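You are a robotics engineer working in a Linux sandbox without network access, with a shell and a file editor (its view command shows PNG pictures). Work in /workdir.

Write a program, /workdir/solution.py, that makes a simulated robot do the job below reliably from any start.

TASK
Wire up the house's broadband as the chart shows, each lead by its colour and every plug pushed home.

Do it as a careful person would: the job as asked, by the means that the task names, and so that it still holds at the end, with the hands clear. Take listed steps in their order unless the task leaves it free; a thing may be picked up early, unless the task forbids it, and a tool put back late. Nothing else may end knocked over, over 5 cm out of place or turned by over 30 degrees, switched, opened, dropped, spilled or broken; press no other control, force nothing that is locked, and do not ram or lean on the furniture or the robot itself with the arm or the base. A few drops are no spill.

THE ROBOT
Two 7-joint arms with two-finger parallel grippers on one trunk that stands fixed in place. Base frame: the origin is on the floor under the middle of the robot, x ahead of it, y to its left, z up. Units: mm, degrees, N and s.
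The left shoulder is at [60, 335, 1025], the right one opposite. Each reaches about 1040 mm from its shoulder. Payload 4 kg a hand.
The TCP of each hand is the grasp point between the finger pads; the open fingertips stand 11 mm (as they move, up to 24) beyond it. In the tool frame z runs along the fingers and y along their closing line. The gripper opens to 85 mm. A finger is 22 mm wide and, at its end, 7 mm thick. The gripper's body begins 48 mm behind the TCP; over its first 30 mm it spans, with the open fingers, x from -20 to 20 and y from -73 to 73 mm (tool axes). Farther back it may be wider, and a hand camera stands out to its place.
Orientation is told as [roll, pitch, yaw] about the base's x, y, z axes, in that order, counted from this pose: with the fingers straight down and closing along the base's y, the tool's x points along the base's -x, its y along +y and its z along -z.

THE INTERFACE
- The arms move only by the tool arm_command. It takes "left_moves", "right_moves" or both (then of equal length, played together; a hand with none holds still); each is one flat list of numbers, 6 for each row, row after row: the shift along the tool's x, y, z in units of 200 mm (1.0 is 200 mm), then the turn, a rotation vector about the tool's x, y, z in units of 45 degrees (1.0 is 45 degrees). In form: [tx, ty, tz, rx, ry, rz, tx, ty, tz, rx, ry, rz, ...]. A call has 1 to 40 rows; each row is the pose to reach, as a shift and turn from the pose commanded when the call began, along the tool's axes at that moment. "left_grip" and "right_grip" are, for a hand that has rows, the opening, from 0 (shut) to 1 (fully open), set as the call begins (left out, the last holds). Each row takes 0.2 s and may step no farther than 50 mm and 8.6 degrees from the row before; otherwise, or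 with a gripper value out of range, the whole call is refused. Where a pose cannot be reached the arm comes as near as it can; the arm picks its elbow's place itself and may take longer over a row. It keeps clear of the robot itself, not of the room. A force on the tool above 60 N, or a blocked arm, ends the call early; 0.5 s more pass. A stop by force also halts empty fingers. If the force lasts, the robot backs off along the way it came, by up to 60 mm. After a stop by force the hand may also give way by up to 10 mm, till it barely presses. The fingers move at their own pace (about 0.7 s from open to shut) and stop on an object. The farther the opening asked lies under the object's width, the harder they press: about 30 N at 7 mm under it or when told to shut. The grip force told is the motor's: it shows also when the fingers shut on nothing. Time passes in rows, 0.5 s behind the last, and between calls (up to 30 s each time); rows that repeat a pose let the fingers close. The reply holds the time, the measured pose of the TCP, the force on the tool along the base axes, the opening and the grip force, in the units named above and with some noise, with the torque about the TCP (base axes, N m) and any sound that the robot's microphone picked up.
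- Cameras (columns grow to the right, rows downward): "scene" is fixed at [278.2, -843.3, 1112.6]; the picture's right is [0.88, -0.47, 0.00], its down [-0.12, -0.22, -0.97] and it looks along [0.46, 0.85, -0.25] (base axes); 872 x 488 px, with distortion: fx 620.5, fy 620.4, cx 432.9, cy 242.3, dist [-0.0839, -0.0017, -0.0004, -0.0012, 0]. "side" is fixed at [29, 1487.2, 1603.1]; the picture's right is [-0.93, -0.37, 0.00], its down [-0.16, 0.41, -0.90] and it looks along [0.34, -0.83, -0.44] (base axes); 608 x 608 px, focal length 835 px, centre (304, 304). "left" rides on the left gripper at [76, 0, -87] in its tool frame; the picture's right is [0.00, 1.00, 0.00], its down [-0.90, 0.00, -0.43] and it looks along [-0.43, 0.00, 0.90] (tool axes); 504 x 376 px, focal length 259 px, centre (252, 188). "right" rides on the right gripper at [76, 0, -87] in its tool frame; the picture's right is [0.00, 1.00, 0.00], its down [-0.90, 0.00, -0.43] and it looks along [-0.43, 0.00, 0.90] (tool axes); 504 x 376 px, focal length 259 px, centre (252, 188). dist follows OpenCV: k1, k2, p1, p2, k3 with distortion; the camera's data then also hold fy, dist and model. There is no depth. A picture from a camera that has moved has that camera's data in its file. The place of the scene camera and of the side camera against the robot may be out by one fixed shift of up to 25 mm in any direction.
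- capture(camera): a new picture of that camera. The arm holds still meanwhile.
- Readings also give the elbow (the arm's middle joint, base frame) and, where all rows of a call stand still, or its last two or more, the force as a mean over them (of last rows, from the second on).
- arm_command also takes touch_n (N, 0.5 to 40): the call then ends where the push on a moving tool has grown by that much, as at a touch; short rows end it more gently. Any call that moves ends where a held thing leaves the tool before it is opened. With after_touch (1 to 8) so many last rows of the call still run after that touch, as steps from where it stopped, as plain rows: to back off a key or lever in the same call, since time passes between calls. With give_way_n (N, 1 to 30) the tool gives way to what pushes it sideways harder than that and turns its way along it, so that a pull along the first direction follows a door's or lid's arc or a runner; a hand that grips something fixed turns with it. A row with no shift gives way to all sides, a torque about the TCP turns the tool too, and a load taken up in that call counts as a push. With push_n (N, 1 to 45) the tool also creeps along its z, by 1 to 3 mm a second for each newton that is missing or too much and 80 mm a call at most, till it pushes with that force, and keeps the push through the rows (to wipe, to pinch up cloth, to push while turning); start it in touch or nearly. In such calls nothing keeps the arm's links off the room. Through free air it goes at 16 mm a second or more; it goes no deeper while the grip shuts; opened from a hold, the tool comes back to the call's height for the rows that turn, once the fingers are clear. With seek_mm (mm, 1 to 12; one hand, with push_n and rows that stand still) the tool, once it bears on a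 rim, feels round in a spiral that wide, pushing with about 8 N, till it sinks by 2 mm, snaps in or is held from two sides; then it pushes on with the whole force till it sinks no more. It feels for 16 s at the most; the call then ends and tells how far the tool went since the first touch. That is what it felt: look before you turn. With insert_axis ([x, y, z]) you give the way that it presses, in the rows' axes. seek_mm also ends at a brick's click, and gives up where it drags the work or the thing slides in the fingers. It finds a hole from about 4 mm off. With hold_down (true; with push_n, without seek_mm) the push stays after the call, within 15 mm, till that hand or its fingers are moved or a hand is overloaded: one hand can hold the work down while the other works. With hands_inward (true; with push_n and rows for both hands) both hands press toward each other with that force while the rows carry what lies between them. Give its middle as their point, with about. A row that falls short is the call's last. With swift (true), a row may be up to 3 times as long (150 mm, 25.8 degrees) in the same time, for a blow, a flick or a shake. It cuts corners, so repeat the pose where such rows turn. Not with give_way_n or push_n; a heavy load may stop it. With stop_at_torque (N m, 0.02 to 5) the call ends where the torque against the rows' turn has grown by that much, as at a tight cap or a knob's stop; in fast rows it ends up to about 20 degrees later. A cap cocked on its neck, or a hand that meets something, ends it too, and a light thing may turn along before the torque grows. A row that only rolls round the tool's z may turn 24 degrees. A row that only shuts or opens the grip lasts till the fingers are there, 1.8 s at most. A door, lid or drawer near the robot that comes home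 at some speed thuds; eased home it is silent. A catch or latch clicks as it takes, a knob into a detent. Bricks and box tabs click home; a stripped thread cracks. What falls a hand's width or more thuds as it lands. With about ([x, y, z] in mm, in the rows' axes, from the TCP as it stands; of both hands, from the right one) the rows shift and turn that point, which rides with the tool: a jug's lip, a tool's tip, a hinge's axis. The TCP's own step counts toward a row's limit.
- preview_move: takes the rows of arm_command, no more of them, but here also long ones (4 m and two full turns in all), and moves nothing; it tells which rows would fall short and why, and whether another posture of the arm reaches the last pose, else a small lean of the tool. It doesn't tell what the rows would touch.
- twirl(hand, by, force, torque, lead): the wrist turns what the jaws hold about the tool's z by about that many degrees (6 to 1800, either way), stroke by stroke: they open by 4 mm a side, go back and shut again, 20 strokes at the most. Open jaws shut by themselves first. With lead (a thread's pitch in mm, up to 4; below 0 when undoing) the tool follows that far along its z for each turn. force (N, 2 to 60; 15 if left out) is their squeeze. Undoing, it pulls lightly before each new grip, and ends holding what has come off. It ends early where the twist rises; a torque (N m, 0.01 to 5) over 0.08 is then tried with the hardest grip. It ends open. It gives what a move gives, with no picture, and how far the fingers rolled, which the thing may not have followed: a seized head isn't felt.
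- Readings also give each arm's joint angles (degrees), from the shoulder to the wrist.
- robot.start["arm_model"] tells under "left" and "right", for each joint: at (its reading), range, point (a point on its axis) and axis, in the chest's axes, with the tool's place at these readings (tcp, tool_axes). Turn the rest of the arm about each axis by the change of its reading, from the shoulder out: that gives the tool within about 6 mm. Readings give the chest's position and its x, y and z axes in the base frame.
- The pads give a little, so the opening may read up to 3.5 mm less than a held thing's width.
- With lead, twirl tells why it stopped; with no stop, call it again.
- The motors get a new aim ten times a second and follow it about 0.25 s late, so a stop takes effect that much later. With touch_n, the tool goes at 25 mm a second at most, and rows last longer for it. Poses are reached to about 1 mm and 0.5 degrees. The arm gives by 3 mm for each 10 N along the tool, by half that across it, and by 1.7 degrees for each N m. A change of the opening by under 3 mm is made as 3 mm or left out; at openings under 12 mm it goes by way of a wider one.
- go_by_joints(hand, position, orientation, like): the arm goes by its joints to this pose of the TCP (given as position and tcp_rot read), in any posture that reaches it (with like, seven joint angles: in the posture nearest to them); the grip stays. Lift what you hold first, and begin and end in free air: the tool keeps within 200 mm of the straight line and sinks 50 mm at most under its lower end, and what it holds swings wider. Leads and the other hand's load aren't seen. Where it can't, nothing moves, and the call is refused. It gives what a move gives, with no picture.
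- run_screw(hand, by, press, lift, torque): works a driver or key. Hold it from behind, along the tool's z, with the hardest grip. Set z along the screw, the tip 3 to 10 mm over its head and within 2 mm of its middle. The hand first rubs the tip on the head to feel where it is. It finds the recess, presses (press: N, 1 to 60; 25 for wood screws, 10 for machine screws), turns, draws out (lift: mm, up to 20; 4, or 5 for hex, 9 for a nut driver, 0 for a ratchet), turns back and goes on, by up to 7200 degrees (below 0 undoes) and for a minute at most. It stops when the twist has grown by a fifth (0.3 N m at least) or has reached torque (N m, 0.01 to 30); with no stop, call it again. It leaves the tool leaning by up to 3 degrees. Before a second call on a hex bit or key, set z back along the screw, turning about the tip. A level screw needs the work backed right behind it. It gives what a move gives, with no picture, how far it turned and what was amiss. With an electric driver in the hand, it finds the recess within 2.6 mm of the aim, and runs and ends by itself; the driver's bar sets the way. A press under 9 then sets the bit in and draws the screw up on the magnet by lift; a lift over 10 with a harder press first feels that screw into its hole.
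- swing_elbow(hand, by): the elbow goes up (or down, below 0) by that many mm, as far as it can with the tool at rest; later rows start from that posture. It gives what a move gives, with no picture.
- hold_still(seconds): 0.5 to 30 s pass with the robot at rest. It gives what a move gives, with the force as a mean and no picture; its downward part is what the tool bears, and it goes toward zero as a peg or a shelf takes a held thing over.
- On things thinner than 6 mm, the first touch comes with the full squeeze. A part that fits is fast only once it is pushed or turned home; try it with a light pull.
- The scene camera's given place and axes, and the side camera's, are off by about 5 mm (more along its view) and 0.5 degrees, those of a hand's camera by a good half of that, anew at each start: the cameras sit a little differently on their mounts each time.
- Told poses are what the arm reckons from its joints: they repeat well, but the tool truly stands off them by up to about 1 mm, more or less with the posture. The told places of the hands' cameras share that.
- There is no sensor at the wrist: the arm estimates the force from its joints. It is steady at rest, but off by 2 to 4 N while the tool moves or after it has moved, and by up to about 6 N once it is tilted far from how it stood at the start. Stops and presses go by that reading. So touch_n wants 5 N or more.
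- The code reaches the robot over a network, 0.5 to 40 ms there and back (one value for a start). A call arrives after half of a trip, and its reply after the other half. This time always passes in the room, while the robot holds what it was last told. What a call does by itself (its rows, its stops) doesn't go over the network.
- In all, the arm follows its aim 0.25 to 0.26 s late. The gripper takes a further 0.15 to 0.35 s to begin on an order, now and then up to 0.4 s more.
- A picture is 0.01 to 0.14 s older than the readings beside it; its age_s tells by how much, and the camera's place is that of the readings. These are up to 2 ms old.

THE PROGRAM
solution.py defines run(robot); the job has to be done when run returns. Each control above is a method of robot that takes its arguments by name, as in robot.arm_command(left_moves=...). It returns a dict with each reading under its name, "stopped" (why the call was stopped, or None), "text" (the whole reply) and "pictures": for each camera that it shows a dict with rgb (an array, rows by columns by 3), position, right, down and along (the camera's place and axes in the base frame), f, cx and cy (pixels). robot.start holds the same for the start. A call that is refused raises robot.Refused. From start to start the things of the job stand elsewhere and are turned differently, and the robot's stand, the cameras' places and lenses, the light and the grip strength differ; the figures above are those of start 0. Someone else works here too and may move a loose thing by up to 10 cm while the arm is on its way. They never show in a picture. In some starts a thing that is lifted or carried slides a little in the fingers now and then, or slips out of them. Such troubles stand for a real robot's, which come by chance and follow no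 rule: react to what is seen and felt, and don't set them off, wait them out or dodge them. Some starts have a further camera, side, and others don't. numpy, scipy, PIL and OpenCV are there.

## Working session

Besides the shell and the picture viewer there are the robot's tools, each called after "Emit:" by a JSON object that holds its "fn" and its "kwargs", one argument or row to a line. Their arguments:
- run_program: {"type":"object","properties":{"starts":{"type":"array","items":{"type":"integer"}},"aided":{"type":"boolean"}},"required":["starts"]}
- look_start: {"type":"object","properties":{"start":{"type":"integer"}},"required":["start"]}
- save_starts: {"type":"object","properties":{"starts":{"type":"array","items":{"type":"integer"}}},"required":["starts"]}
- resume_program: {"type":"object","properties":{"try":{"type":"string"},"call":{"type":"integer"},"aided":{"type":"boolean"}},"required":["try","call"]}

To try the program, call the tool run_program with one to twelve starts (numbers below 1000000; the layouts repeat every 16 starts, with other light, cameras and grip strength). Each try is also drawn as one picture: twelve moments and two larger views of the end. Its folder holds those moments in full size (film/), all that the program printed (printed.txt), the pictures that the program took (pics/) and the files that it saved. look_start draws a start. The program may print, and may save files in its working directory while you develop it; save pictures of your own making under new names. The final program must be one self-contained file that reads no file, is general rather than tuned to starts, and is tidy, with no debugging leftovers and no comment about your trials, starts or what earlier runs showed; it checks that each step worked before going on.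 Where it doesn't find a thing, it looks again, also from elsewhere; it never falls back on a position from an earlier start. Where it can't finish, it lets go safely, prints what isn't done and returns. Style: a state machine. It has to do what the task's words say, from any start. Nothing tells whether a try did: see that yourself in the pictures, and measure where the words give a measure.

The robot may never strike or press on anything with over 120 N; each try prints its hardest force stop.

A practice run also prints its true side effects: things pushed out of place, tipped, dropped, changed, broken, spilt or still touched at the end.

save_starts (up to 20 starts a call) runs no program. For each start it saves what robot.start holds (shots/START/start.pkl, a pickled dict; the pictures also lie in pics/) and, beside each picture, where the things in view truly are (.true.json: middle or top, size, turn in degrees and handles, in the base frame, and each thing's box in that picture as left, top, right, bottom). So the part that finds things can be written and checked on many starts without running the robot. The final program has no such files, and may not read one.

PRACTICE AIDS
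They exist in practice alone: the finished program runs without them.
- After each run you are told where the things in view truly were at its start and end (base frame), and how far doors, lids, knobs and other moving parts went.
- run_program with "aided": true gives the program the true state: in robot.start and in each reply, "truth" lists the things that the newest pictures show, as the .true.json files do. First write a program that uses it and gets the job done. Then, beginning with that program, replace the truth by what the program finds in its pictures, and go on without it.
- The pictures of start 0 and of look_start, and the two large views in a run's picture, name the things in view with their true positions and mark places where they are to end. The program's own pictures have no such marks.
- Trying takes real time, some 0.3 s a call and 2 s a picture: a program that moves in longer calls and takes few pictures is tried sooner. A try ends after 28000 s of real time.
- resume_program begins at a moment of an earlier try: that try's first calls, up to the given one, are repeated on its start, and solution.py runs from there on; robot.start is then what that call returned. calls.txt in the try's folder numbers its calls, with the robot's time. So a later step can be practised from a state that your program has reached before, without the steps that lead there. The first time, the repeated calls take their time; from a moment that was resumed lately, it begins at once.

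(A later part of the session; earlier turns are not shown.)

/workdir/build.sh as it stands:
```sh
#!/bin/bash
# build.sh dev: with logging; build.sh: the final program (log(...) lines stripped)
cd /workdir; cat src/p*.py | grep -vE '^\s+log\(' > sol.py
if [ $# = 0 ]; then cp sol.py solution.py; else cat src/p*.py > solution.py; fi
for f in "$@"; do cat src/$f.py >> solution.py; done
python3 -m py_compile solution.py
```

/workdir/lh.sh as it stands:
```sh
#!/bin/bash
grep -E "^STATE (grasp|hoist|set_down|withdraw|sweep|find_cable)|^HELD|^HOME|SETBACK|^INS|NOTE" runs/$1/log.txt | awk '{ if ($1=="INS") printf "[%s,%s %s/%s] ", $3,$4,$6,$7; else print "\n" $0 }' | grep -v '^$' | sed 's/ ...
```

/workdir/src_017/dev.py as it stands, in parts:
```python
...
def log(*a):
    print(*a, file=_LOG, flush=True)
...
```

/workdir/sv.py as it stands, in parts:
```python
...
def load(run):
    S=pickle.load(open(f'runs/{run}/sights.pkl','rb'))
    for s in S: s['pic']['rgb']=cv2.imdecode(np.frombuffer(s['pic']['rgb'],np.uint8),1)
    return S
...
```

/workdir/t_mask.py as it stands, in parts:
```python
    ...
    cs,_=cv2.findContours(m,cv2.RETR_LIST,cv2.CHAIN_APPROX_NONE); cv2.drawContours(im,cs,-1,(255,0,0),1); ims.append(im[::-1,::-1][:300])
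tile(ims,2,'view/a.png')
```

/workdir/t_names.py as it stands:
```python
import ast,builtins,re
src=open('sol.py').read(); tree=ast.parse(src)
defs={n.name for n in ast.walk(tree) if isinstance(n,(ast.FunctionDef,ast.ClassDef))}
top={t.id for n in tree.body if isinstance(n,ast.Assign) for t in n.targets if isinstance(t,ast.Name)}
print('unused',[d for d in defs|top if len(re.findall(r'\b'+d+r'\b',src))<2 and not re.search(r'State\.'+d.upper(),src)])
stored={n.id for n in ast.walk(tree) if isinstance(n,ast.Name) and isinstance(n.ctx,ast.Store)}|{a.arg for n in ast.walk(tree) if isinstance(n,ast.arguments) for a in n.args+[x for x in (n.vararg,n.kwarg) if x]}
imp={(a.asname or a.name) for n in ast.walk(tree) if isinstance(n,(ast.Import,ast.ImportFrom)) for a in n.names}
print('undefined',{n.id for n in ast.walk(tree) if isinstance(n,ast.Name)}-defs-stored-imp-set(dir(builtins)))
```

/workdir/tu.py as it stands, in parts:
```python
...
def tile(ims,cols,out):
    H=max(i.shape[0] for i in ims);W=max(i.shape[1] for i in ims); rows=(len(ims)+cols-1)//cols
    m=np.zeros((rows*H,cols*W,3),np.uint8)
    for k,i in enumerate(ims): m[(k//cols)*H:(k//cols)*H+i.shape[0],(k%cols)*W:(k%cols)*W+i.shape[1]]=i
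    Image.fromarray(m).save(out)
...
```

```bash
cd /workdir; cp -r src src_024; ./build.sh; for s in 5011 6005 6015; do echo "== $s"; ./lh.sh 024_start$s 260 | grep -A2 "^HELD black" | grep -v '^--'; grep -E "^SECURE" runs/024_start$s/log.txt | grep black; done; echo == 6006; ./lh.sh 024_start6006 300 | grep -B3 -A3 "SETBACK"; echo == 6010;  ./lh.sh 024_start6010 300 | grep -B3 -A3 "SETBACK"; echo == 6001; ./lh.sh 024_start6001 200 | head -40
```

```text
== 5011
HELD black [-1.1 -0.2 -0.8] -3.3 0.97
[0,1 6.9/10] [0,1 4.7/11] [0,1 4.0/15] [0,1 3.1/19] [0,1 1.9/21] [0,1 -2.1/18] [0,1 -4.2/22] 
HOME black short -6.2 [15. 0.3 2.3]
HELD black [-1.3 -0.6 -0.9] -1.5 0.97
[0,1 6.1/7] [0,1 4.5/12] [0,1 1.6/11] 
HOME black short 0.2 [ 9.8 -0.7 1. ]
SECURE black 2 12.8 [657.3  72.6 806.5]
SECURED black 2 [662.7  72.4 807.7]
SECURE black 1 12.8 [657.1 144.6 806.5]
SECURED black 1 [657.4 144.6 806.6]
== 6005
HELD black [0.6 0.3 0.4] -6.6 0.97
[0,1 7.8/10] [0,1 5.5/11] [0,1 4.5/17] [0,1 3.4/20] [0,1 2.9/22] [0,1 2.6/28] [0,1 0.1/27] [0,1 -3.1/30] [0,1 -6.2/30] 
SETBACK the plug doesn't snap home
HELD black [-1.4 0.1 -1. ] -3.4 0.97
[0,1 6.0/9] [0,1 5.3/13] [0,1 4.1/18] [0,1 0.2/15] 
HOME black short -1.0 [11.8 -0.4 2.8]
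HELD black [-0.1 -0. -0.1] -2.0 0.97
[0,1 5.2/7] [0,1 4.1/12] [0,1 3.2/16] [0,1 -0.9/13] 
HOME black short -1.4 [11.3 0.3 2.2]
SECURE black 2 12.8 [655.8  72.7 806.9]
SECURED black 2 [656.3  72.9 807.2]
SECURE black 1 12.8 [656.  145.  806.7]
SECURED black 1 [656.1 144.8 806.7]
== 6015
HELD black [-0.5 -0.6 -0.3] -3.4 0.96
[0,1 6.0/8] [0,1 4.2/11] [0,1 3.1/13] [0,1 2.3/19] [0,1 -1.5/15] 
HOME black short -2.0 [14.2 -0. 3.9]
HELD black [-1.1 -1. -0.8] -5.2 0.97
[0,1 5.4/7] [0,1 5.0/12] [0,1 4.4/16] [0,1 3.0/20] [0,1 -0.5/18] 
HOME black short -1.3 [14.1 0.3 4.9]
SECURE black 2 12.9 [656.   73.9 807.8]
SECURED black 2 [656.6  73.8 807.7]
SECURE black 1 12.9 [656.4 146.  806.9]
SECURED black 1 [656.9 146.  807. ]
== 6006
grasp (call 199) green s6 [ 692.5 -436.3 745.9] y-54 p-0 r0 hold2 hp-10 sw0 l0 t299
HELD green [0.6 0.1 0.5] 3.9 0.88
[0,1 6.1/5] [0,1 4.1/6] [0,1 3.8/11] [0,1 3.4/18] [0,1 3.2/24] [0,1 3.0/30] [0,1 2.7/35] [0,1 2.4/40] [0,1 2.2/42] [0,1 1.8/43] [0,1 1.5/43] [0,1 1.2/42] [0,1 0.8/42] [0,1 0.6/42] [0,1 0.3/42] [0,1 -3.5/-3] 
SETBACK the plug doesn't snap home
withdraw (call 222) t324
set_down (call 224) t327
grasp (call 237) green s6 [ 632.6 -259.7 745.9] y-13 p-0 r-0 hold0 hp-18 sw0 l0 t347
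== 6010
HOME yellow short -1.2 [12.3 1. 0.4]
grasp (call 63) yellow s0 [575.4 365. 747.9] y48 p-0 r-17 hold2 hp-10 sw0 l-6 t106
HELD yellow [8.2 1.2 5.4] -4.7 0.94
SETBACK the plug has slid in the fingers
set_down (call 68) t115
grasp (call 82) yellow s0 [625.4 201.6 745.7] y24 p-0 r-0 hold0 hp-18 sw0 l0 t137
HELD yellow [0.5 0.9 0.4] 0.7 0.89
--
[0,1 8.3/7] [0,1 7.2/11] [0,1 6.5/14] [0,1 4.8/17] [0,1 4.4/22] [0,1 1.3/24] 
HOME green short 1.1 [14.8 -0.3 1. ]
grasp (call 255) green s6 [ 691.7 -246.6 749.9] y-40 p15 r3 hold2 hp3 sw0 l17 t372
SETBACK the fingers shut to 0.0 mm, which isn't the plug's width
grasp (call 268) green s6 [ 692.1 -246.1 746.2] y-42 p-0 r0 hold1 hp19 sw0 l17 t395
set_down (call 271) t400
grasp (call 285) green s6 [ 632.5 -227.2 746.2] y-40 p0 r-0 hold1 hp-10 sw0 l6 t425
== 6001
grasp (call 37) black s2 [785.3 391.1 746.1] y-13 p0 r-0 hold0 hp-18 sw0 l0 t69
HELD black [-0.3 0.4 -0.3] -3.7 0.97
[0,1 5.2/8] [0,1 3.5/11] [0,1 0.0/10] 
HOME black short -0.7 [9.2 0.2 0.5]
grasp (call 60) black s1 [637. 417. 749.2] y60 p4 r5 hold2 hp-4 sw0 l0 t105
HELD black [-0.8 -0.1 -0.6] -3.0 0.98
[0,1 5.9/5] [0,1 3.4/6] [0,1 0.6/7] [0,1 -1.5/10] 
HOME black short -2.0 [11.3 0.7 3.4]
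grasp (call 96) yellow s3 [644.1 376.9 747.2] y-57 p-4 r8 hold4 hp-14 sw0 l0 t164
set_down (call 99) t171
grasp (call 112) yellow s3 [624.8 -16.5 746.1] y-41 p0 r0 hold0 hp-18 sw0 l0 t211
HELD yellow [ 0.1 -0.1 0.1] 1.3 0.96
[0,1 8.3/9] [0,1 5.8/8] [0,1 5.1/13] [0,1 4.1/17] [0,1 -0.2/13] 
HOME yellow short -0.3 [13.5 0.6 0.7]
grasp (call 139) yellow s0 [619.5 257. 746.1] y29 p0 r-0 hold0 hp-18 sw0 l0 t246
HELD yellow [ 0.3 -0.4 0.2] 2.5 0.89
[0,1 5.7/4] [0,1 4.4/7] [0,1 3.7/11] [0,1 1.0/13] [0,1 -1.0/17] 
HOME yellow short -1.2 [12.7 0.7 0.2]
grasp (call 166) green s5 [ 779.5 -279.1 746.9] y24 p-0 r-0 hold0 hp-18 sw0 l0 t283
HELD green [ 0.4 -0.8 0.3] 1.5 0.88
[0,1 7.7/5] [0,1 5.3/7] [0,1 3.9/11] [0,1 2.7/14] [0,1 0.2/15] 
HOME green short -1.3 [13.9 -0.6 0.6]
grasp (call 192) green s6 [ 614. -232.5 746.9] y-42 p0 r0 hold0 hp-18 sw0 l0 t320
HELD green [ 0.2 -0.1 0.1] 1.1 0.82
[0,1 8.5/8] [0,1 5.3/9] [0,1 5.0/15] [0,1 3.7/18] [0,1 3.5/24] [0,1 -0.8/21] 
HOME green short -0.9 [14.9 -0.4 0.4]
grasp (call 217) blue s4 [ 821.6 -395. 746.9] y32 p-0 r-0 hold0 hp-18 sw0 l0 t352
HELD blue [ 0.4 -0.5 0.3] 0.8 0.91
[0,1 6.1/4] [0,1 5.1/8] [0,1 3.4/12] [0,1 1.8/14] [0,1 -0.5/14] 
HOME blue short -1.0 [12.5 -0.6 -0.3]
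grasp (call 243) blue s7 [ 576.1 -209.1 746.9] y-54 p-0 r-0 hold0 hp-18 sw0 l0 t392
HELD blue [ 0.5 -0.3 0.3] 2.5 0.83
[0,1 6.8/4] [0,1 5.1/8] [0,1 3.8/13] [0,1 0.4/12] 
HOME blue short -0.7 [10.1 -0.5 0.8]
```

View /workdir/runs/024_start6001/film.png

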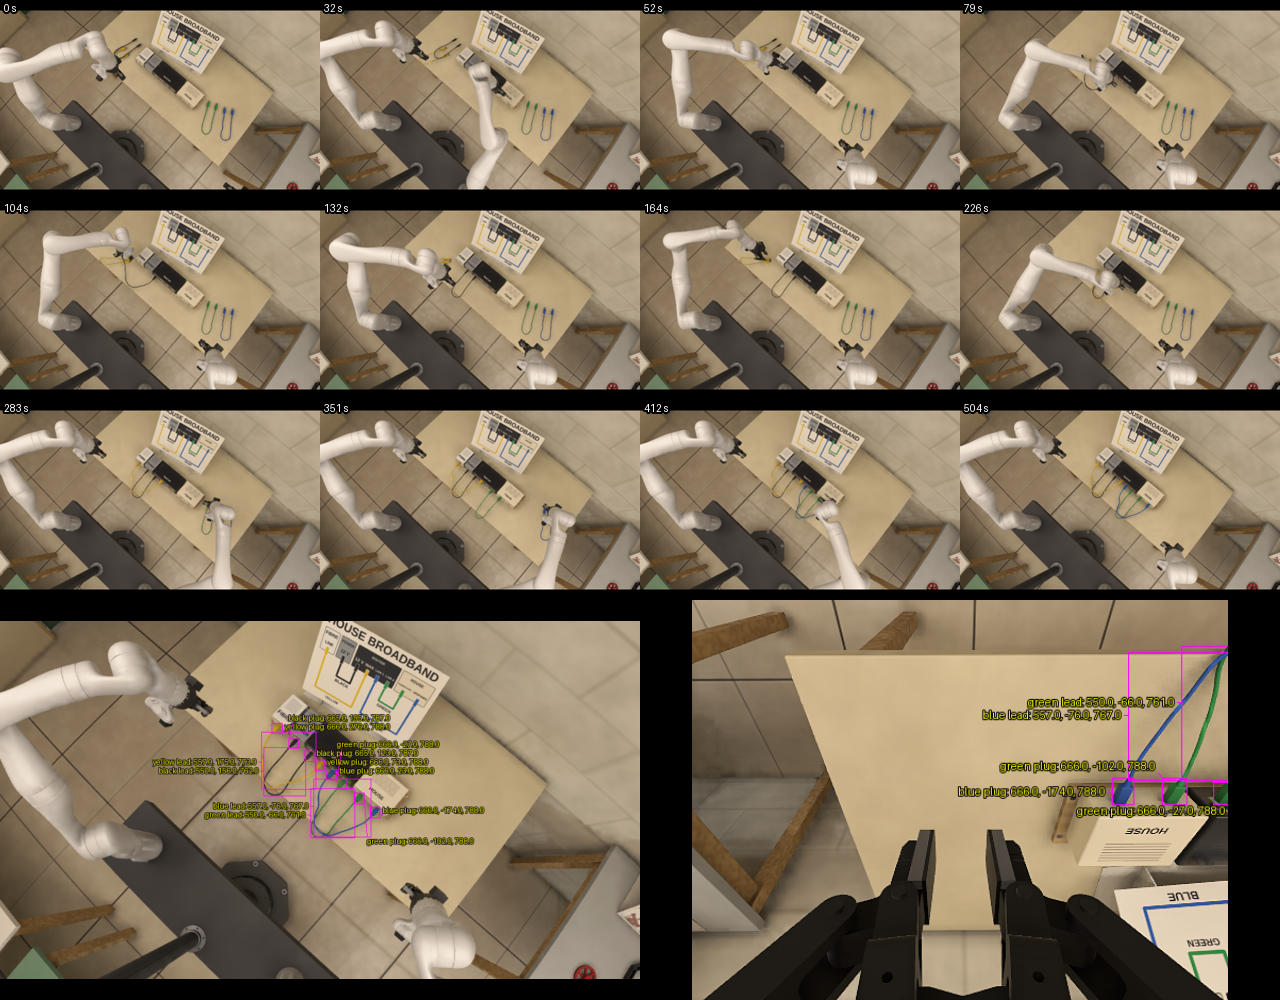

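```bash
cd /workdir && cat pics_at.py; ./lh.sh 024_start6002 120 | grep -E "^grasp"; ls runs/024_start6001/pics | grep png | tr '\n' ' '
```

```text
"""pics_at.py out cols zoom run:call[:k] ... -> the k-th (default last) picture taken before that call's STATE line"""
import sys,re
from sv import *
a=sys.argv[1:]; out,cols,z=a[0],int(a[1]),float(a[2]); ims=[]; C={}
for spec in a[3:]:
    p=spec.split(':'); run='0'+p[0]; run=run.replace('s','_start'); call=int(p[1]); k=int(p[2]) if len(p)>2 else 0
    last=0
    for l in open(f'runs/{run}/log.txt'):
        m=re.match(r'STATE \w+ \(call (\d+)',l)
        if m and int(m[1])>=call: break
        m=re.search(r'pic#(\d+)',l)
        if m: last=int(m[1])
    if run not in C: C[run]=load(run)
    s=C[run][last+k]; im=cv2.resize(s['pic']['rgb'],None,fx=z,fy=z,interpolation=cv2.INTER_AREA if z<1 else cv2.INTER_CUBIC)
    im=np.ascontiguousarray(im[::-1,::-1]); cv2.putText(im,f"{spec} #{last+k} {s['state']}",(3,12),0,.45,(255,0,0),1); ims.append(im)
tile(ims,cols,out)
grasp (call 37) black s2 [777. 244.7 745.5] y32 p-0 r0 hold0 hp-10 sw0 l0 t67
grasp (call 60) black s1 [614.4 193.1 745.5] y45 p0 r-0 hold0 hp-18 sw0 l0 t104
grasp (call 85) yellow s3 [728.3 360.5 745.5] y16 p-0 r0 hold0 hp-18 sw0 l0 t137
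grasp (call 111) yellow s0 [575.4 131.8 745.5] y46 p-0 r-0 hold0 hp-18 sw0 l0 t174
grasp (call 138) green s5 [ 710.3 -443.7 746.4] y2 p-0 r-0 hold0 hp-18 sw0 l0 t210
grasp (call 165) green s6 [ 613. -388.3 746.4] y-44 p-0 r-0 hold0 hp-18 sw0 l0 t245
grasp (call 190) blue s4 [ 825.2 -525.9 746.4] y34 p-0 r-0 hold0 hp-28 sw0 l0 t277
grasp (call 214) blue s7 [ 580.5 -342.6 746.4] y-47 p-0 r-0 hold0 hp-18 sw0 l0 t313
000_left.png 000_right.png 000_scene.png 000_side.png 006_right.png 009_right.png 011_right.png 013_right.png 016_right.png 018_right.png 022_left.png 024_left.png 027_left.png 029_left.png 031_left.png 034_left.png 036_left.png 039_left.png 041_left.png 044_left.png 046_left.png 053_left.png 067_left.png 070_left.png 073_left.png 075_left.png 082_left.png 097_left.png 099_left.png 101_left.png 104_left.png 106_left.png 108_left.png 111_left.png 113_left.png 115_left.png 118_left.png 130_left.png 132_left.png 134_left.png 136_left.png 143_left.png 160_left.png 162_left.png 164_left.png 166_left.png 172_left.png 189_right.png 191_right.png 193_right.png 196_right.png 201_right.png 217_right.png 220_right.png 222_right.png 224_right.png 229_right.png 244_right.png 246_right.png 249_right.png 251_right.png 256_right.png 272_right.png 274_right.png 277_right.png 279_right.png 284_right.png 
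```

```bash
cd /workdir && cat > t_key.py <<'E'
import re, numpy as np, cv2
from sv import *
ims=[]
for run, calls in (("024_start6001",(112,139)),("024_start6002",(85,111))):
    S=load(run)
    for call in calls:
        last=0
        for l in open(f'runs/{run}/log.txt'):
            m=re.match(r'STATE \w+ \(call (\d+)',l)
            if m and int(m[1])>=call: break
            m=re.search(r'pic#(\d+)',l)
            if m: last=int(m[1])
        for k in (-1,0):
            rgb=S[last+k]['pic']['rgb'].astype(np.float32)
            y=(rgb[...,0]-rgb[...,2]>0.6*rgb[...,0])&(rgb[...,0]>70)
            y=cv2.morphologyEx(y.astype(np.uint8),cv2.MORPH_OPEN,np.ones((11,11),np.uint8))
            r,c=np.nonzero(y); 
            if len(r)==0: r,c=np.array([230]),np.array([252])
            i=np.argmin((r-240)**2+(c-252)**2); near=(r-r[i])**2+(c-c[i])**2<45**2
            cy,cx=int(r[near].mean()),int(c[near].mean())
            crop=np.pad(rgb,((60,60),(60,60),(0,0)))[cy+10:cy+120,cx+5:cx+115].astype(np.uint8)
            im=np.ascontiguousarray(cv2.resize(crop,None,fx=3.2,fy=3.2,interpolation=cv2.INTER_CUBIC)[::-1,::-1])
            cv2.putText(im,f"{run[-4:]} call {call}",(3,14),0,.5,(255,0,0),1); ims.append(im)
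tile(ims,4,'view/a.png')
E
python3 t_key.py
```

```text
(no output)
```

View /workdir/view/a.png

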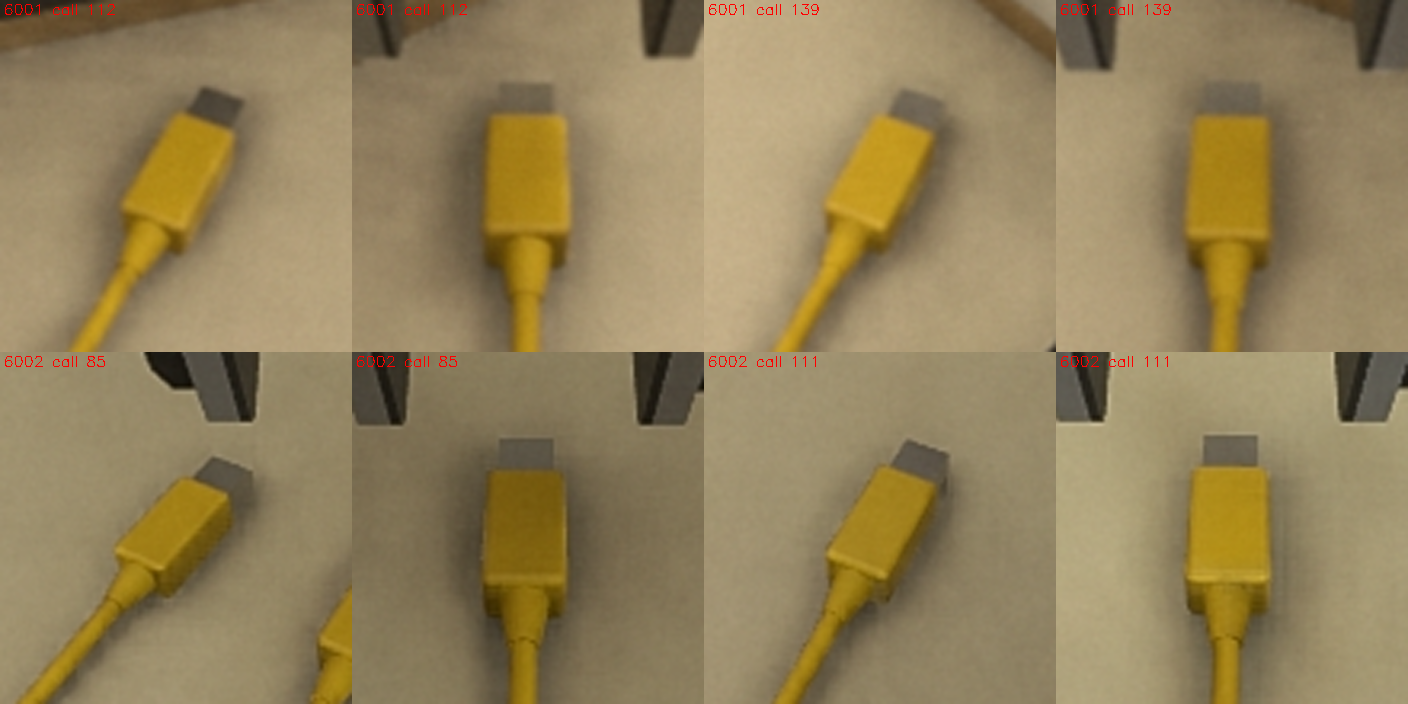

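```bash
cd /workdir && ./build.sh && awk 'length>120' solution.py; python3 t_names.py; grep -nE "log\(|open\(|pickle|truth|TODO" solution.py; diff final_017.py solution.py; cp solution.py final_025.py
```

```text
unused []
undefined {'stride', 'setback'}
176:    shade = np.log(view.grey() + 8)
918c918
<     room = cv2.distanceTransform((~taken).astype(np.uint8), cv2.DIST_L2, 5) * pitch
---
>     room = np.minimum(cv2.distanceTransform((~taken).astype(np.uint8), cv2.DIST_L2, 5), len(depths)) * pitch
943a944,946
> # The round plug tends to sit nose-up in the fingers. Where it sticks, the hand lifts by these steps as it pushes.
> STICKING_PUSH = 16.0
> LIFTS = (2.0, 2.0)
1366a1370
>             lifts = iter(LIFTS if self.lead == ROUND_COLOUR else ())
1379c1383,1384
<                 hand.press(3 * board.inward)
---
>                 lift = next(lifts, 0.0) if push > STICKING_PUSH and short() <= ENTERED else 0.0
>                 hand.press(3 * board.inward + lift * UP)
```

Emit:
{"fn": "run_program", "kwargs": {
  "starts": [7000,7001,7002,7003,7004,7005,7006,7007]
}}

```text
start 7000: the program ran to its end; ended at 471 s after 329 calls; force stops 0; side effects: none; picture: runs/025_start7000/film.png
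truly, at the start (base frame, mm): yellow lead middle [696.0, 505.0, 743.0]; yellow plug middle [820.0, 497.0, 746.0], turned -107.0 degrees; yellow plug middle [803.0, 442.0, 746.0], turned -107.0 degrees; black lead middle [688.0, 312.0, 743.0]; black plug middle [781.0, 383.0, 746.0], turned -58.0 degrees; black plug middle [812.0, 334.0, 746.0], turned -58.0 degrees; blue lead middle [544.0, -416.0, 743.0]; blue plug middle [665.0, -447.0, 746.0], turned -119.0 degrees; blue plug middle [637.0, -497.0, 746.0], turned -119.0 degrees; green lead middle [566.0, -324.0, 743.0]; green plug middle [688.0, -305.0, 746.0], turned -94.0 degrees; green plug middle [684.0, -363.0, 746.0], turned -94.0 degrees
truly, at the end (base frame, mm): yellow lead middle [558.0, 124.0, 767.0]; yellow plug middle [667.0, 226.0, 788.0], turned -90.0 degrees; yellow plug middle [666.0, 23.0, 788.0], turned -90.0 degrees; black lead middle [551.0, 122.0, 761.0]; black plug middle [665.0, 145.0, 788.0], turned -90.0 degrees; black plug middle [665.0, 73.0, 788.0], turned -90.0 degrees; blue lead middle [557.0, -126.0, 767.0]; blue plug middle [666.0, -27.0, 788.0], turned -90.0 degrees; blue plug middle [666.0, -224.0, 788.0], turned -90.0 degrees; green lead middle [550.0, -114.0, 761.0]; green plug middle [666.0, -77.0, 788.0], turned -90.0 degrees; green plug middle [666.0, -152.0, 788.0], turned -90.0 degrees
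green: LAN 2 to DOWNSTAIRS
blue: LAN 1 to UPSTAIRS
yellow: LINE to WAN
black: POWER 12 V to ROUTER 12 V
insert (yellow): the left hand stopped 11 mm off its aim
all plugs are home

start 7001: the program ran to its end; ended at 447 s after 310 calls; force stops 0; side effects: none; picture: runs/025_start7001/film.png
truly, at the start (base frame, mm): yellow lead middle [566.0, 513.0, 744.0]; yellow plug middle [691.0, 517.0, 746.0], turned -101.0 degrees; yellow plug middle [679.0, 473.0, 747.0], turned -92.0 degrees; black lead middle [634.0, 422.0, 746.0]; black plug middle [746.0, 372.0, 746.0], turned -125.0 degrees; black plug middle [714.0, 330.0, 746.0], turned -127.0 degrees; blue lead middle [569.0, -462.0, 743.0]; blue plug middle [692.0, -449.0, 746.0], turned -98.0 degrees; blue plug middle [684.0, -507.0, 746.0], turned -98.0 degrees; green lead middle [680.0, -380.0, 743.0]; green plug middle [802.0, -358.0, 746.0], turned -93.0 degrees; green plug middle [799.0, -416.0, 746.0], turned -93.0 degrees
truly, at the end (base frame, mm): yellow lead middle [558.0, 124.0, 765.0]; yellow plug middle [666.0, 226.0, 788.0], turned -90.0 degrees; yellow plug middle [666.0, 23.0, 788.0], turned -90.0 degrees; black lead middle [550.0, 113.0, 762.0]; black plug middle [665.0, 145.0, 788.0], turned -90.0 degrees; black plug middle [665.0, 73.0, 788.0], turned -90.0 degrees; blue lead middle [557.0, -125.0, 767.0]; blue plug middle [666.0, -27.0, 788.0], turned -90.0 degrees; blue plug middle [666.0, -224.0, 788.0], turned -90.0 degrees; green lead middle [550.0, -115.0, 761.0]; green plug middle [666.0, -77.0, 788.0], turned -90.0 degrees; green plug middle [666.0, -152.0, 788.0], turned -90.0 degrees
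green: LAN 2 to DOWNSTAIRS
blue: LAN 1 to UPSTAIRS
yellow: LINE to WAN
black: POWER 12 V to ROUTER 12 V
all plugs are home

start 7002: the program ran to its end; ended at 497 s after 330 calls; force stops 0; side effects: none; picture: runs/025_start7002/film.png
truly, at the start (base frame, mm): yellow lead middle [555.0, 425.0, 743.0]; yellow plug middle [630.0, 524.0, 746.0], turned -51.0 degrees; yellow plug middle [667.0, 479.0, 746.0], turned -51.0 degrees; black lead middle [668.0, 365.0, 743.0]; black plug middle [779.0, 417.0, 746.0], turned -79.0 degrees; black plug middle [790.0, 360.0, 746.0], turned -79.0 degrees; blue lead middle [517.0, -319.0, 742.0]; blue plug middle [640.0, -302.0, 746.0], turned -96.0 degrees; blue plug middle [634.0, -360.0, 746.0], turned -96.0 degrees; green lead middle [756.0, -251.0, 753.0]; green plug middle [882.0, -250.0, 746.0], turned -114.0 degrees; green plug middle [858.0, -303.0, 746.0], turned -114.0 degrees
truly, at the end (base frame, mm): yellow lead middle [559.0, 174.0, 765.0]; yellow plug middle [667.0, 276.0, 788.0], turned -90.0 degrees; yellow plug middle [666.0, 73.0, 788.0], turned -90.0 degrees; black lead middle [549.0, 158.0, 764.0]; black plug middle [665.0, 195.0, 788.0], turned -90.0 degrees; black plug middle [665.0, 123.0, 788.0], turned -90.0 degrees; blue lead middle [558.0, -76.0, 764.0]; blue plug middle [666.0, 23.0, 788.0], turned -90.0 degrees; blue plug middle [666.0, -174.0, 788.0], turned -90.0 degrees; green lead middle [550.0, -80.0, 775.0]; green plug middle [666.0, -27.0, 788.0], turned -90.0 degrees; green plug middle [666.0, -102.0, 788.0], turned -90.0 degrees
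green: LAN 2 to DOWNSTAIRS
blue: LAN 1 to UPSTAIRS
yellow: LINE to WAN
black: POWER 12 V to ROUTER 12 V
all plugs are home

start 7003: the program ran to its end; ended at 426 s after 292 calls; force stops 0; side effects: none; picture: runs/025_start7003/film.png
truly, at the start (base frame, mm): yellow lead middle [645.0, 341.0, 743.0]; yellow plug middle [751.0, 405.0, 746.0], turned -72.0 degrees; yellow plug middle [769.0, 350.0, 746.0], turned -72.0 degrees; black lead middle [724.0, 300.0, 743.0]; black plug middle [849.0, 311.0, 746.0], turned -125.0 degrees; black plug middle [816.0, 263.0, 746.0], turned -125.0 degrees; blue lead middle [779.0, -523.0, 743.0]; blue plug middle [881.0, -447.0, 746.0], turned -74.0 degrees; blue plug middle [897.0, -502.0, 746.0], turned -74.0 degrees; green lead middle [605.0, -442.0, 743.0]; green plug middle [729.0, -439.0, 746.0], turned -102.0 degrees; green plug middle [717.0, -496.0, 746.0], turned -102.0 degrees
truly, at the end (base frame, mm): yellow lead middle [558.0, 24.0, 766.0]; yellow plug middle [666.0, 126.0, 788.0], turned -90.0 degrees; yellow plug middle [666.0, -77.0, 788.0], turned -90.0 degrees; black lead middle [567.0, -37.0, 765.0]; black plug middle [665.0, 45.0, 788.0], turned -90.0 degrees; black plug middle [664.0, -27.0, 787.0], turned -90.0 degrees; blue lead middle [558.0, -232.0, 767.0]; blue plug middle [666.0, -127.0, 788.0], turned -90.0 degrees; blue plug middle [666.0, -324.0, 788.0], turned -90.0 degrees; green lead middle [550.0, -214.0, 761.0]; green plug middle [666.0, -177.0, 788.0], turned -90.0 degrees; green plug middle [666.0, -252.0, 788.0], turned -90.0 degrees
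green: LAN 2 to DOWNSTAIRS
blue: LAN 1 to UPSTAIRS
yellow: LINE to WAN
black: POWER 12 V to ROUTER 12 V
all plugs are home

start 7004: the program ran to its end; ended at 498 s after 365 calls; force stops 0; side effects: none; picture: runs/025_start7004/film.png
truly, at the start (base frame, mm): yellow lead middle [653.0, 454.0, 743.0]; yellow plug middle [774.0, 480.0, 746.0], turned -91.0 degrees; yellow plug middle [773.0, 422.0, 746.0], turned -91.0 degrees; black lead middle [538.0, 318.0, 743.0]; black plug middle [649.0, 268.0, 746.0], turned -128.0 degrees; black plug middle [614.0, 223.0, 746.0], turned -128.0 degrees; blue lead middle [798.0, -453.0, 743.0]; blue plug middle [879.0, -360.0, 746.0], turned -55.0 degrees; blue plug middle [913.0, -407.0, 746.0], turned -55.0 degrees; green lead middle [586.0, -329.0, 743.0]; green plug middle [705.0, -365.0, 746.0], turned -121.0 degrees; green plug middle [675.0, -415.0, 746.0], turned -121.0 degrees
truly, at the end (base frame, mm): yellow lead middle [558.0, 74.0, 767.0]; yellow plug middle [667.0, 176.0, 788.0], turned -90.0 degrees; yellow plug middle [666.0, -27.0, 788.0], turned -90.0 degrees; black lead middle [550.0, 58.0, 760.0]; black plug middle [665.0, 95.0, 787.0], turned -90.0 degrees; black plug middle [665.0, 23.0, 788.0], turned -90.0 degrees; blue lead middle [557.0, -176.0, 767.0]; blue plug middle [666.0, -77.0, 788.0], turned -90.0 degrees; blue plug middle [666.0, -274.0, 788.0], turned -90.0 degrees; green lead middle [550.0, -164.0, 761.0]; green plug middle [666.0, -127.0, 788.0], turned -90.0 degrees; green plug middle [666.0, -202.0, 788.0], turned -90.0 degrees
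green: LAN 2 to DOWNSTAIRS
blue: LAN 1 to UPSTAIRS
yellow: LINE to WAN
black: POWER 12 V to ROUTER 12 V
insert (green): the plug doesn't enter its socket
all plugs are home

start 7005: the program ran to its end; ended at 467 s after 314 calls; force stops 0; side effects: none; picture: runs/025_start7005/film.png
truly, at the start (base frame, mm): yellow lead middle [748.0, 602.0, 743.0]; yellow plug middle [865.0, 561.0, 746.0], turned -123.0 degrees; yellow plug middle [834.0, 512.0, 746.0], turned -123.0 degrees; black lead middle [621.0, 381.0, 743.0]; black plug middle [734.0, 428.0, 746.0], turned -81.0 degrees; black plug middle [743.0, 371.0, 746.0], turned -81.0 degrees; blue lead middle [650.0, -413.0, 743.0]; blue plug middle [774.0, -424.0, 746.0], turned -108.0 degrees; blue plug middle [756.0, -479.0, 746.0], turned -108.0 degrees; green lead middle [734.0, -257.0, 743.0]; green plug middle [863.0, -258.0, 746.0], turned -123.0 degrees; green plug middle [831.0, -307.0, 746.0], turned -123.0 degrees
truly, at the end (base frame, mm): yellow lead middle [558.0, 174.0, 767.0]; yellow plug middle [666.0, 276.0, 788.0], turned -90.0 degrees; yellow plug middle [666.0, 73.0, 788.0], turned -90.0 degrees; black lead middle [550.0, 158.0, 761.0]; black plug middle [665.0, 195.0, 788.0], turned -90.0 degrees; black plug middle [665.0, 123.0, 788.0], turned -90.0 degrees; blue lead middle [557.0, -75.0, 767.0]; blue plug middle [666.0, 23.0, 788.0], turned -90.0 degrees; blue plug middle [666.0, -174.0, 788.0], turned -90.0 degrees; green lead middle [555.0, -93.0, 763.0]; green plug middle [666.0, -27.0, 788.0], turned -90.0 degrees; green plug middle [666.0, -102.0, 788.0], turned -90.0 degrees
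green: LAN 2 to DOWNSTAIRS
blue: LAN 1 to UPSTAIRS
yellow: LINE to WAN
black: POWER 12 V to ROUTER 12 V
all plugs are home

start 7006: the program ran to its end; ended at 430 s after 302 calls; force stops 0; side effects: none; picture: runs/025_start7006/film.png
truly, at the start (base frame, mm): yellow lead middle [776.0, 426.0, 743.0]; yellow plug middle [872.0, 487.0, 746.0], turned -56.0 degrees; yellow plug middle [905.0, 439.0, 746.0], turned -56.0 degrees; black lead middle [604.0, 293.0, 743.0]; black plug middle [683.0, 386.0, 747.0], turned -54.0 degrees; black plug middle [717.0, 339.0, 746.0], turned -54.0 degrees; blue lead middle [767.0, -542.0, 743.0]; blue plug middle [845.0, -445.0, 746.0], turned -52.0 degrees; blue plug middle [880.0, -491.0, 746.0], turned -52.0 degrees; green lead middle [542.0, -343.0, 743.0]; green plug middle [664.0, -316.0, 746.0], turned -91.0 degrees; green plug middle [662.0, -374.0, 746.0], turned -91.0 degrees
truly, at the end (base frame, mm): yellow lead middle [560.0, 135.0, 767.0]; yellow plug middle [666.0, 226.0, 788.0], turned -90.0 degrees; yellow plug middle [666.0, 23.0, 788.0], turned -90.0 degrees; black lead middle [550.0, 108.0, 761.0]; black plug middle [665.0, 145.0, 788.0], turned -90.0 degrees; black plug middle [665.0, 73.0, 788.0], turned -90.0 degrees; blue lead middle [557.0, -126.0, 767.0]; blue plug middle [666.0, -27.0, 788.0], turned -90.0 degrees; blue plug middle [666.0, -224.0, 788.0], turned -90.0 degrees; green lead middle [550.0, -114.0, 761.0]; green plug middle [666.0, -77.0, 788.0], turned -90.0 degrees; green plug middle [666.0, -152.0, 788.0], turned -90.0 degrees
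green: LAN 2 to DOWNSTAIRS
blue: LAN 1 to UPSTAIRS
yellow: LINE to WAN
black: POWER 12 V to ROUTER 12 V
all plugs are home

start 7007: the program ran to its end; ended at 467 s after 320 calls; force stops 0; side effects: none; picture: runs/025_start7007/film.png
truly, at the start (base frame, mm): yellow lead middle [650.0, 473.0, 743.0]; yellow plug middle [775.0, 472.0, 746.0], turned -104.0 degrees; yellow plug middle [761.0, 416.0, 746.0], turned -104.0 degrees; black lead middle [627.0, 364.0, 743.0]; black plug middle [750.0, 369.0, 746.0], turned -101.0 degrees; black plug middle [738.0, 312.0, 746.0], turned -101.0 degrees; blue lead middle [747.0, -411.0, 743.0]; blue plug middle [867.0, -381.0, 746.0], turned -89.0 degrees; blue plug middle [868.0, -439.0, 746.0], turned -89.0 degrees; green lead middle [505.0, -241.0, 741.0]; green plug middle [626.0, -213.0, 746.0], turned -90.0 degrees; green plug middle [625.0, -271.0, 746.0], turned -90.0 degrees
truly, at the end (base frame, mm): yellow lead middle [558.0, 123.0, 767.0]; yellow plug middle [667.0, 226.0, 788.0], turned -90.0 degrees; yellow plug middle [666.0, 23.0, 788.0], turned -90.0 degrees; black lead middle [550.0, 108.0, 761.0]; black plug middle [665.0, 145.0, 788.0], turned -90.0 degrees; black plug middle [665.0, 73.0, 788.0], turned -90.0 degrees; blue lead middle [557.0, -126.0, 767.0]; blue plug middle [666.0, -27.0, 788.0], turned -90.0 degrees; blue plug middle [666.0, -224.0, 788.0], turned -90.0 degrees; green lead middle [550.0, -114.0, 761.0]; green plug middle [666.0, -77.0, 788.0], turned -90.0 degrees; green plug middle [666.0, -152.0, 788.0], turned -90.0 degrees
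green: LAN 2 to DOWNSTAIRS
blue: LAN 1 to UPSTAIRS
yellow: LINE to WAN
black: POWER 12 V to ROUTER 12 V
carry (blue): the plug has slid in the fingers
all plugs are home
```

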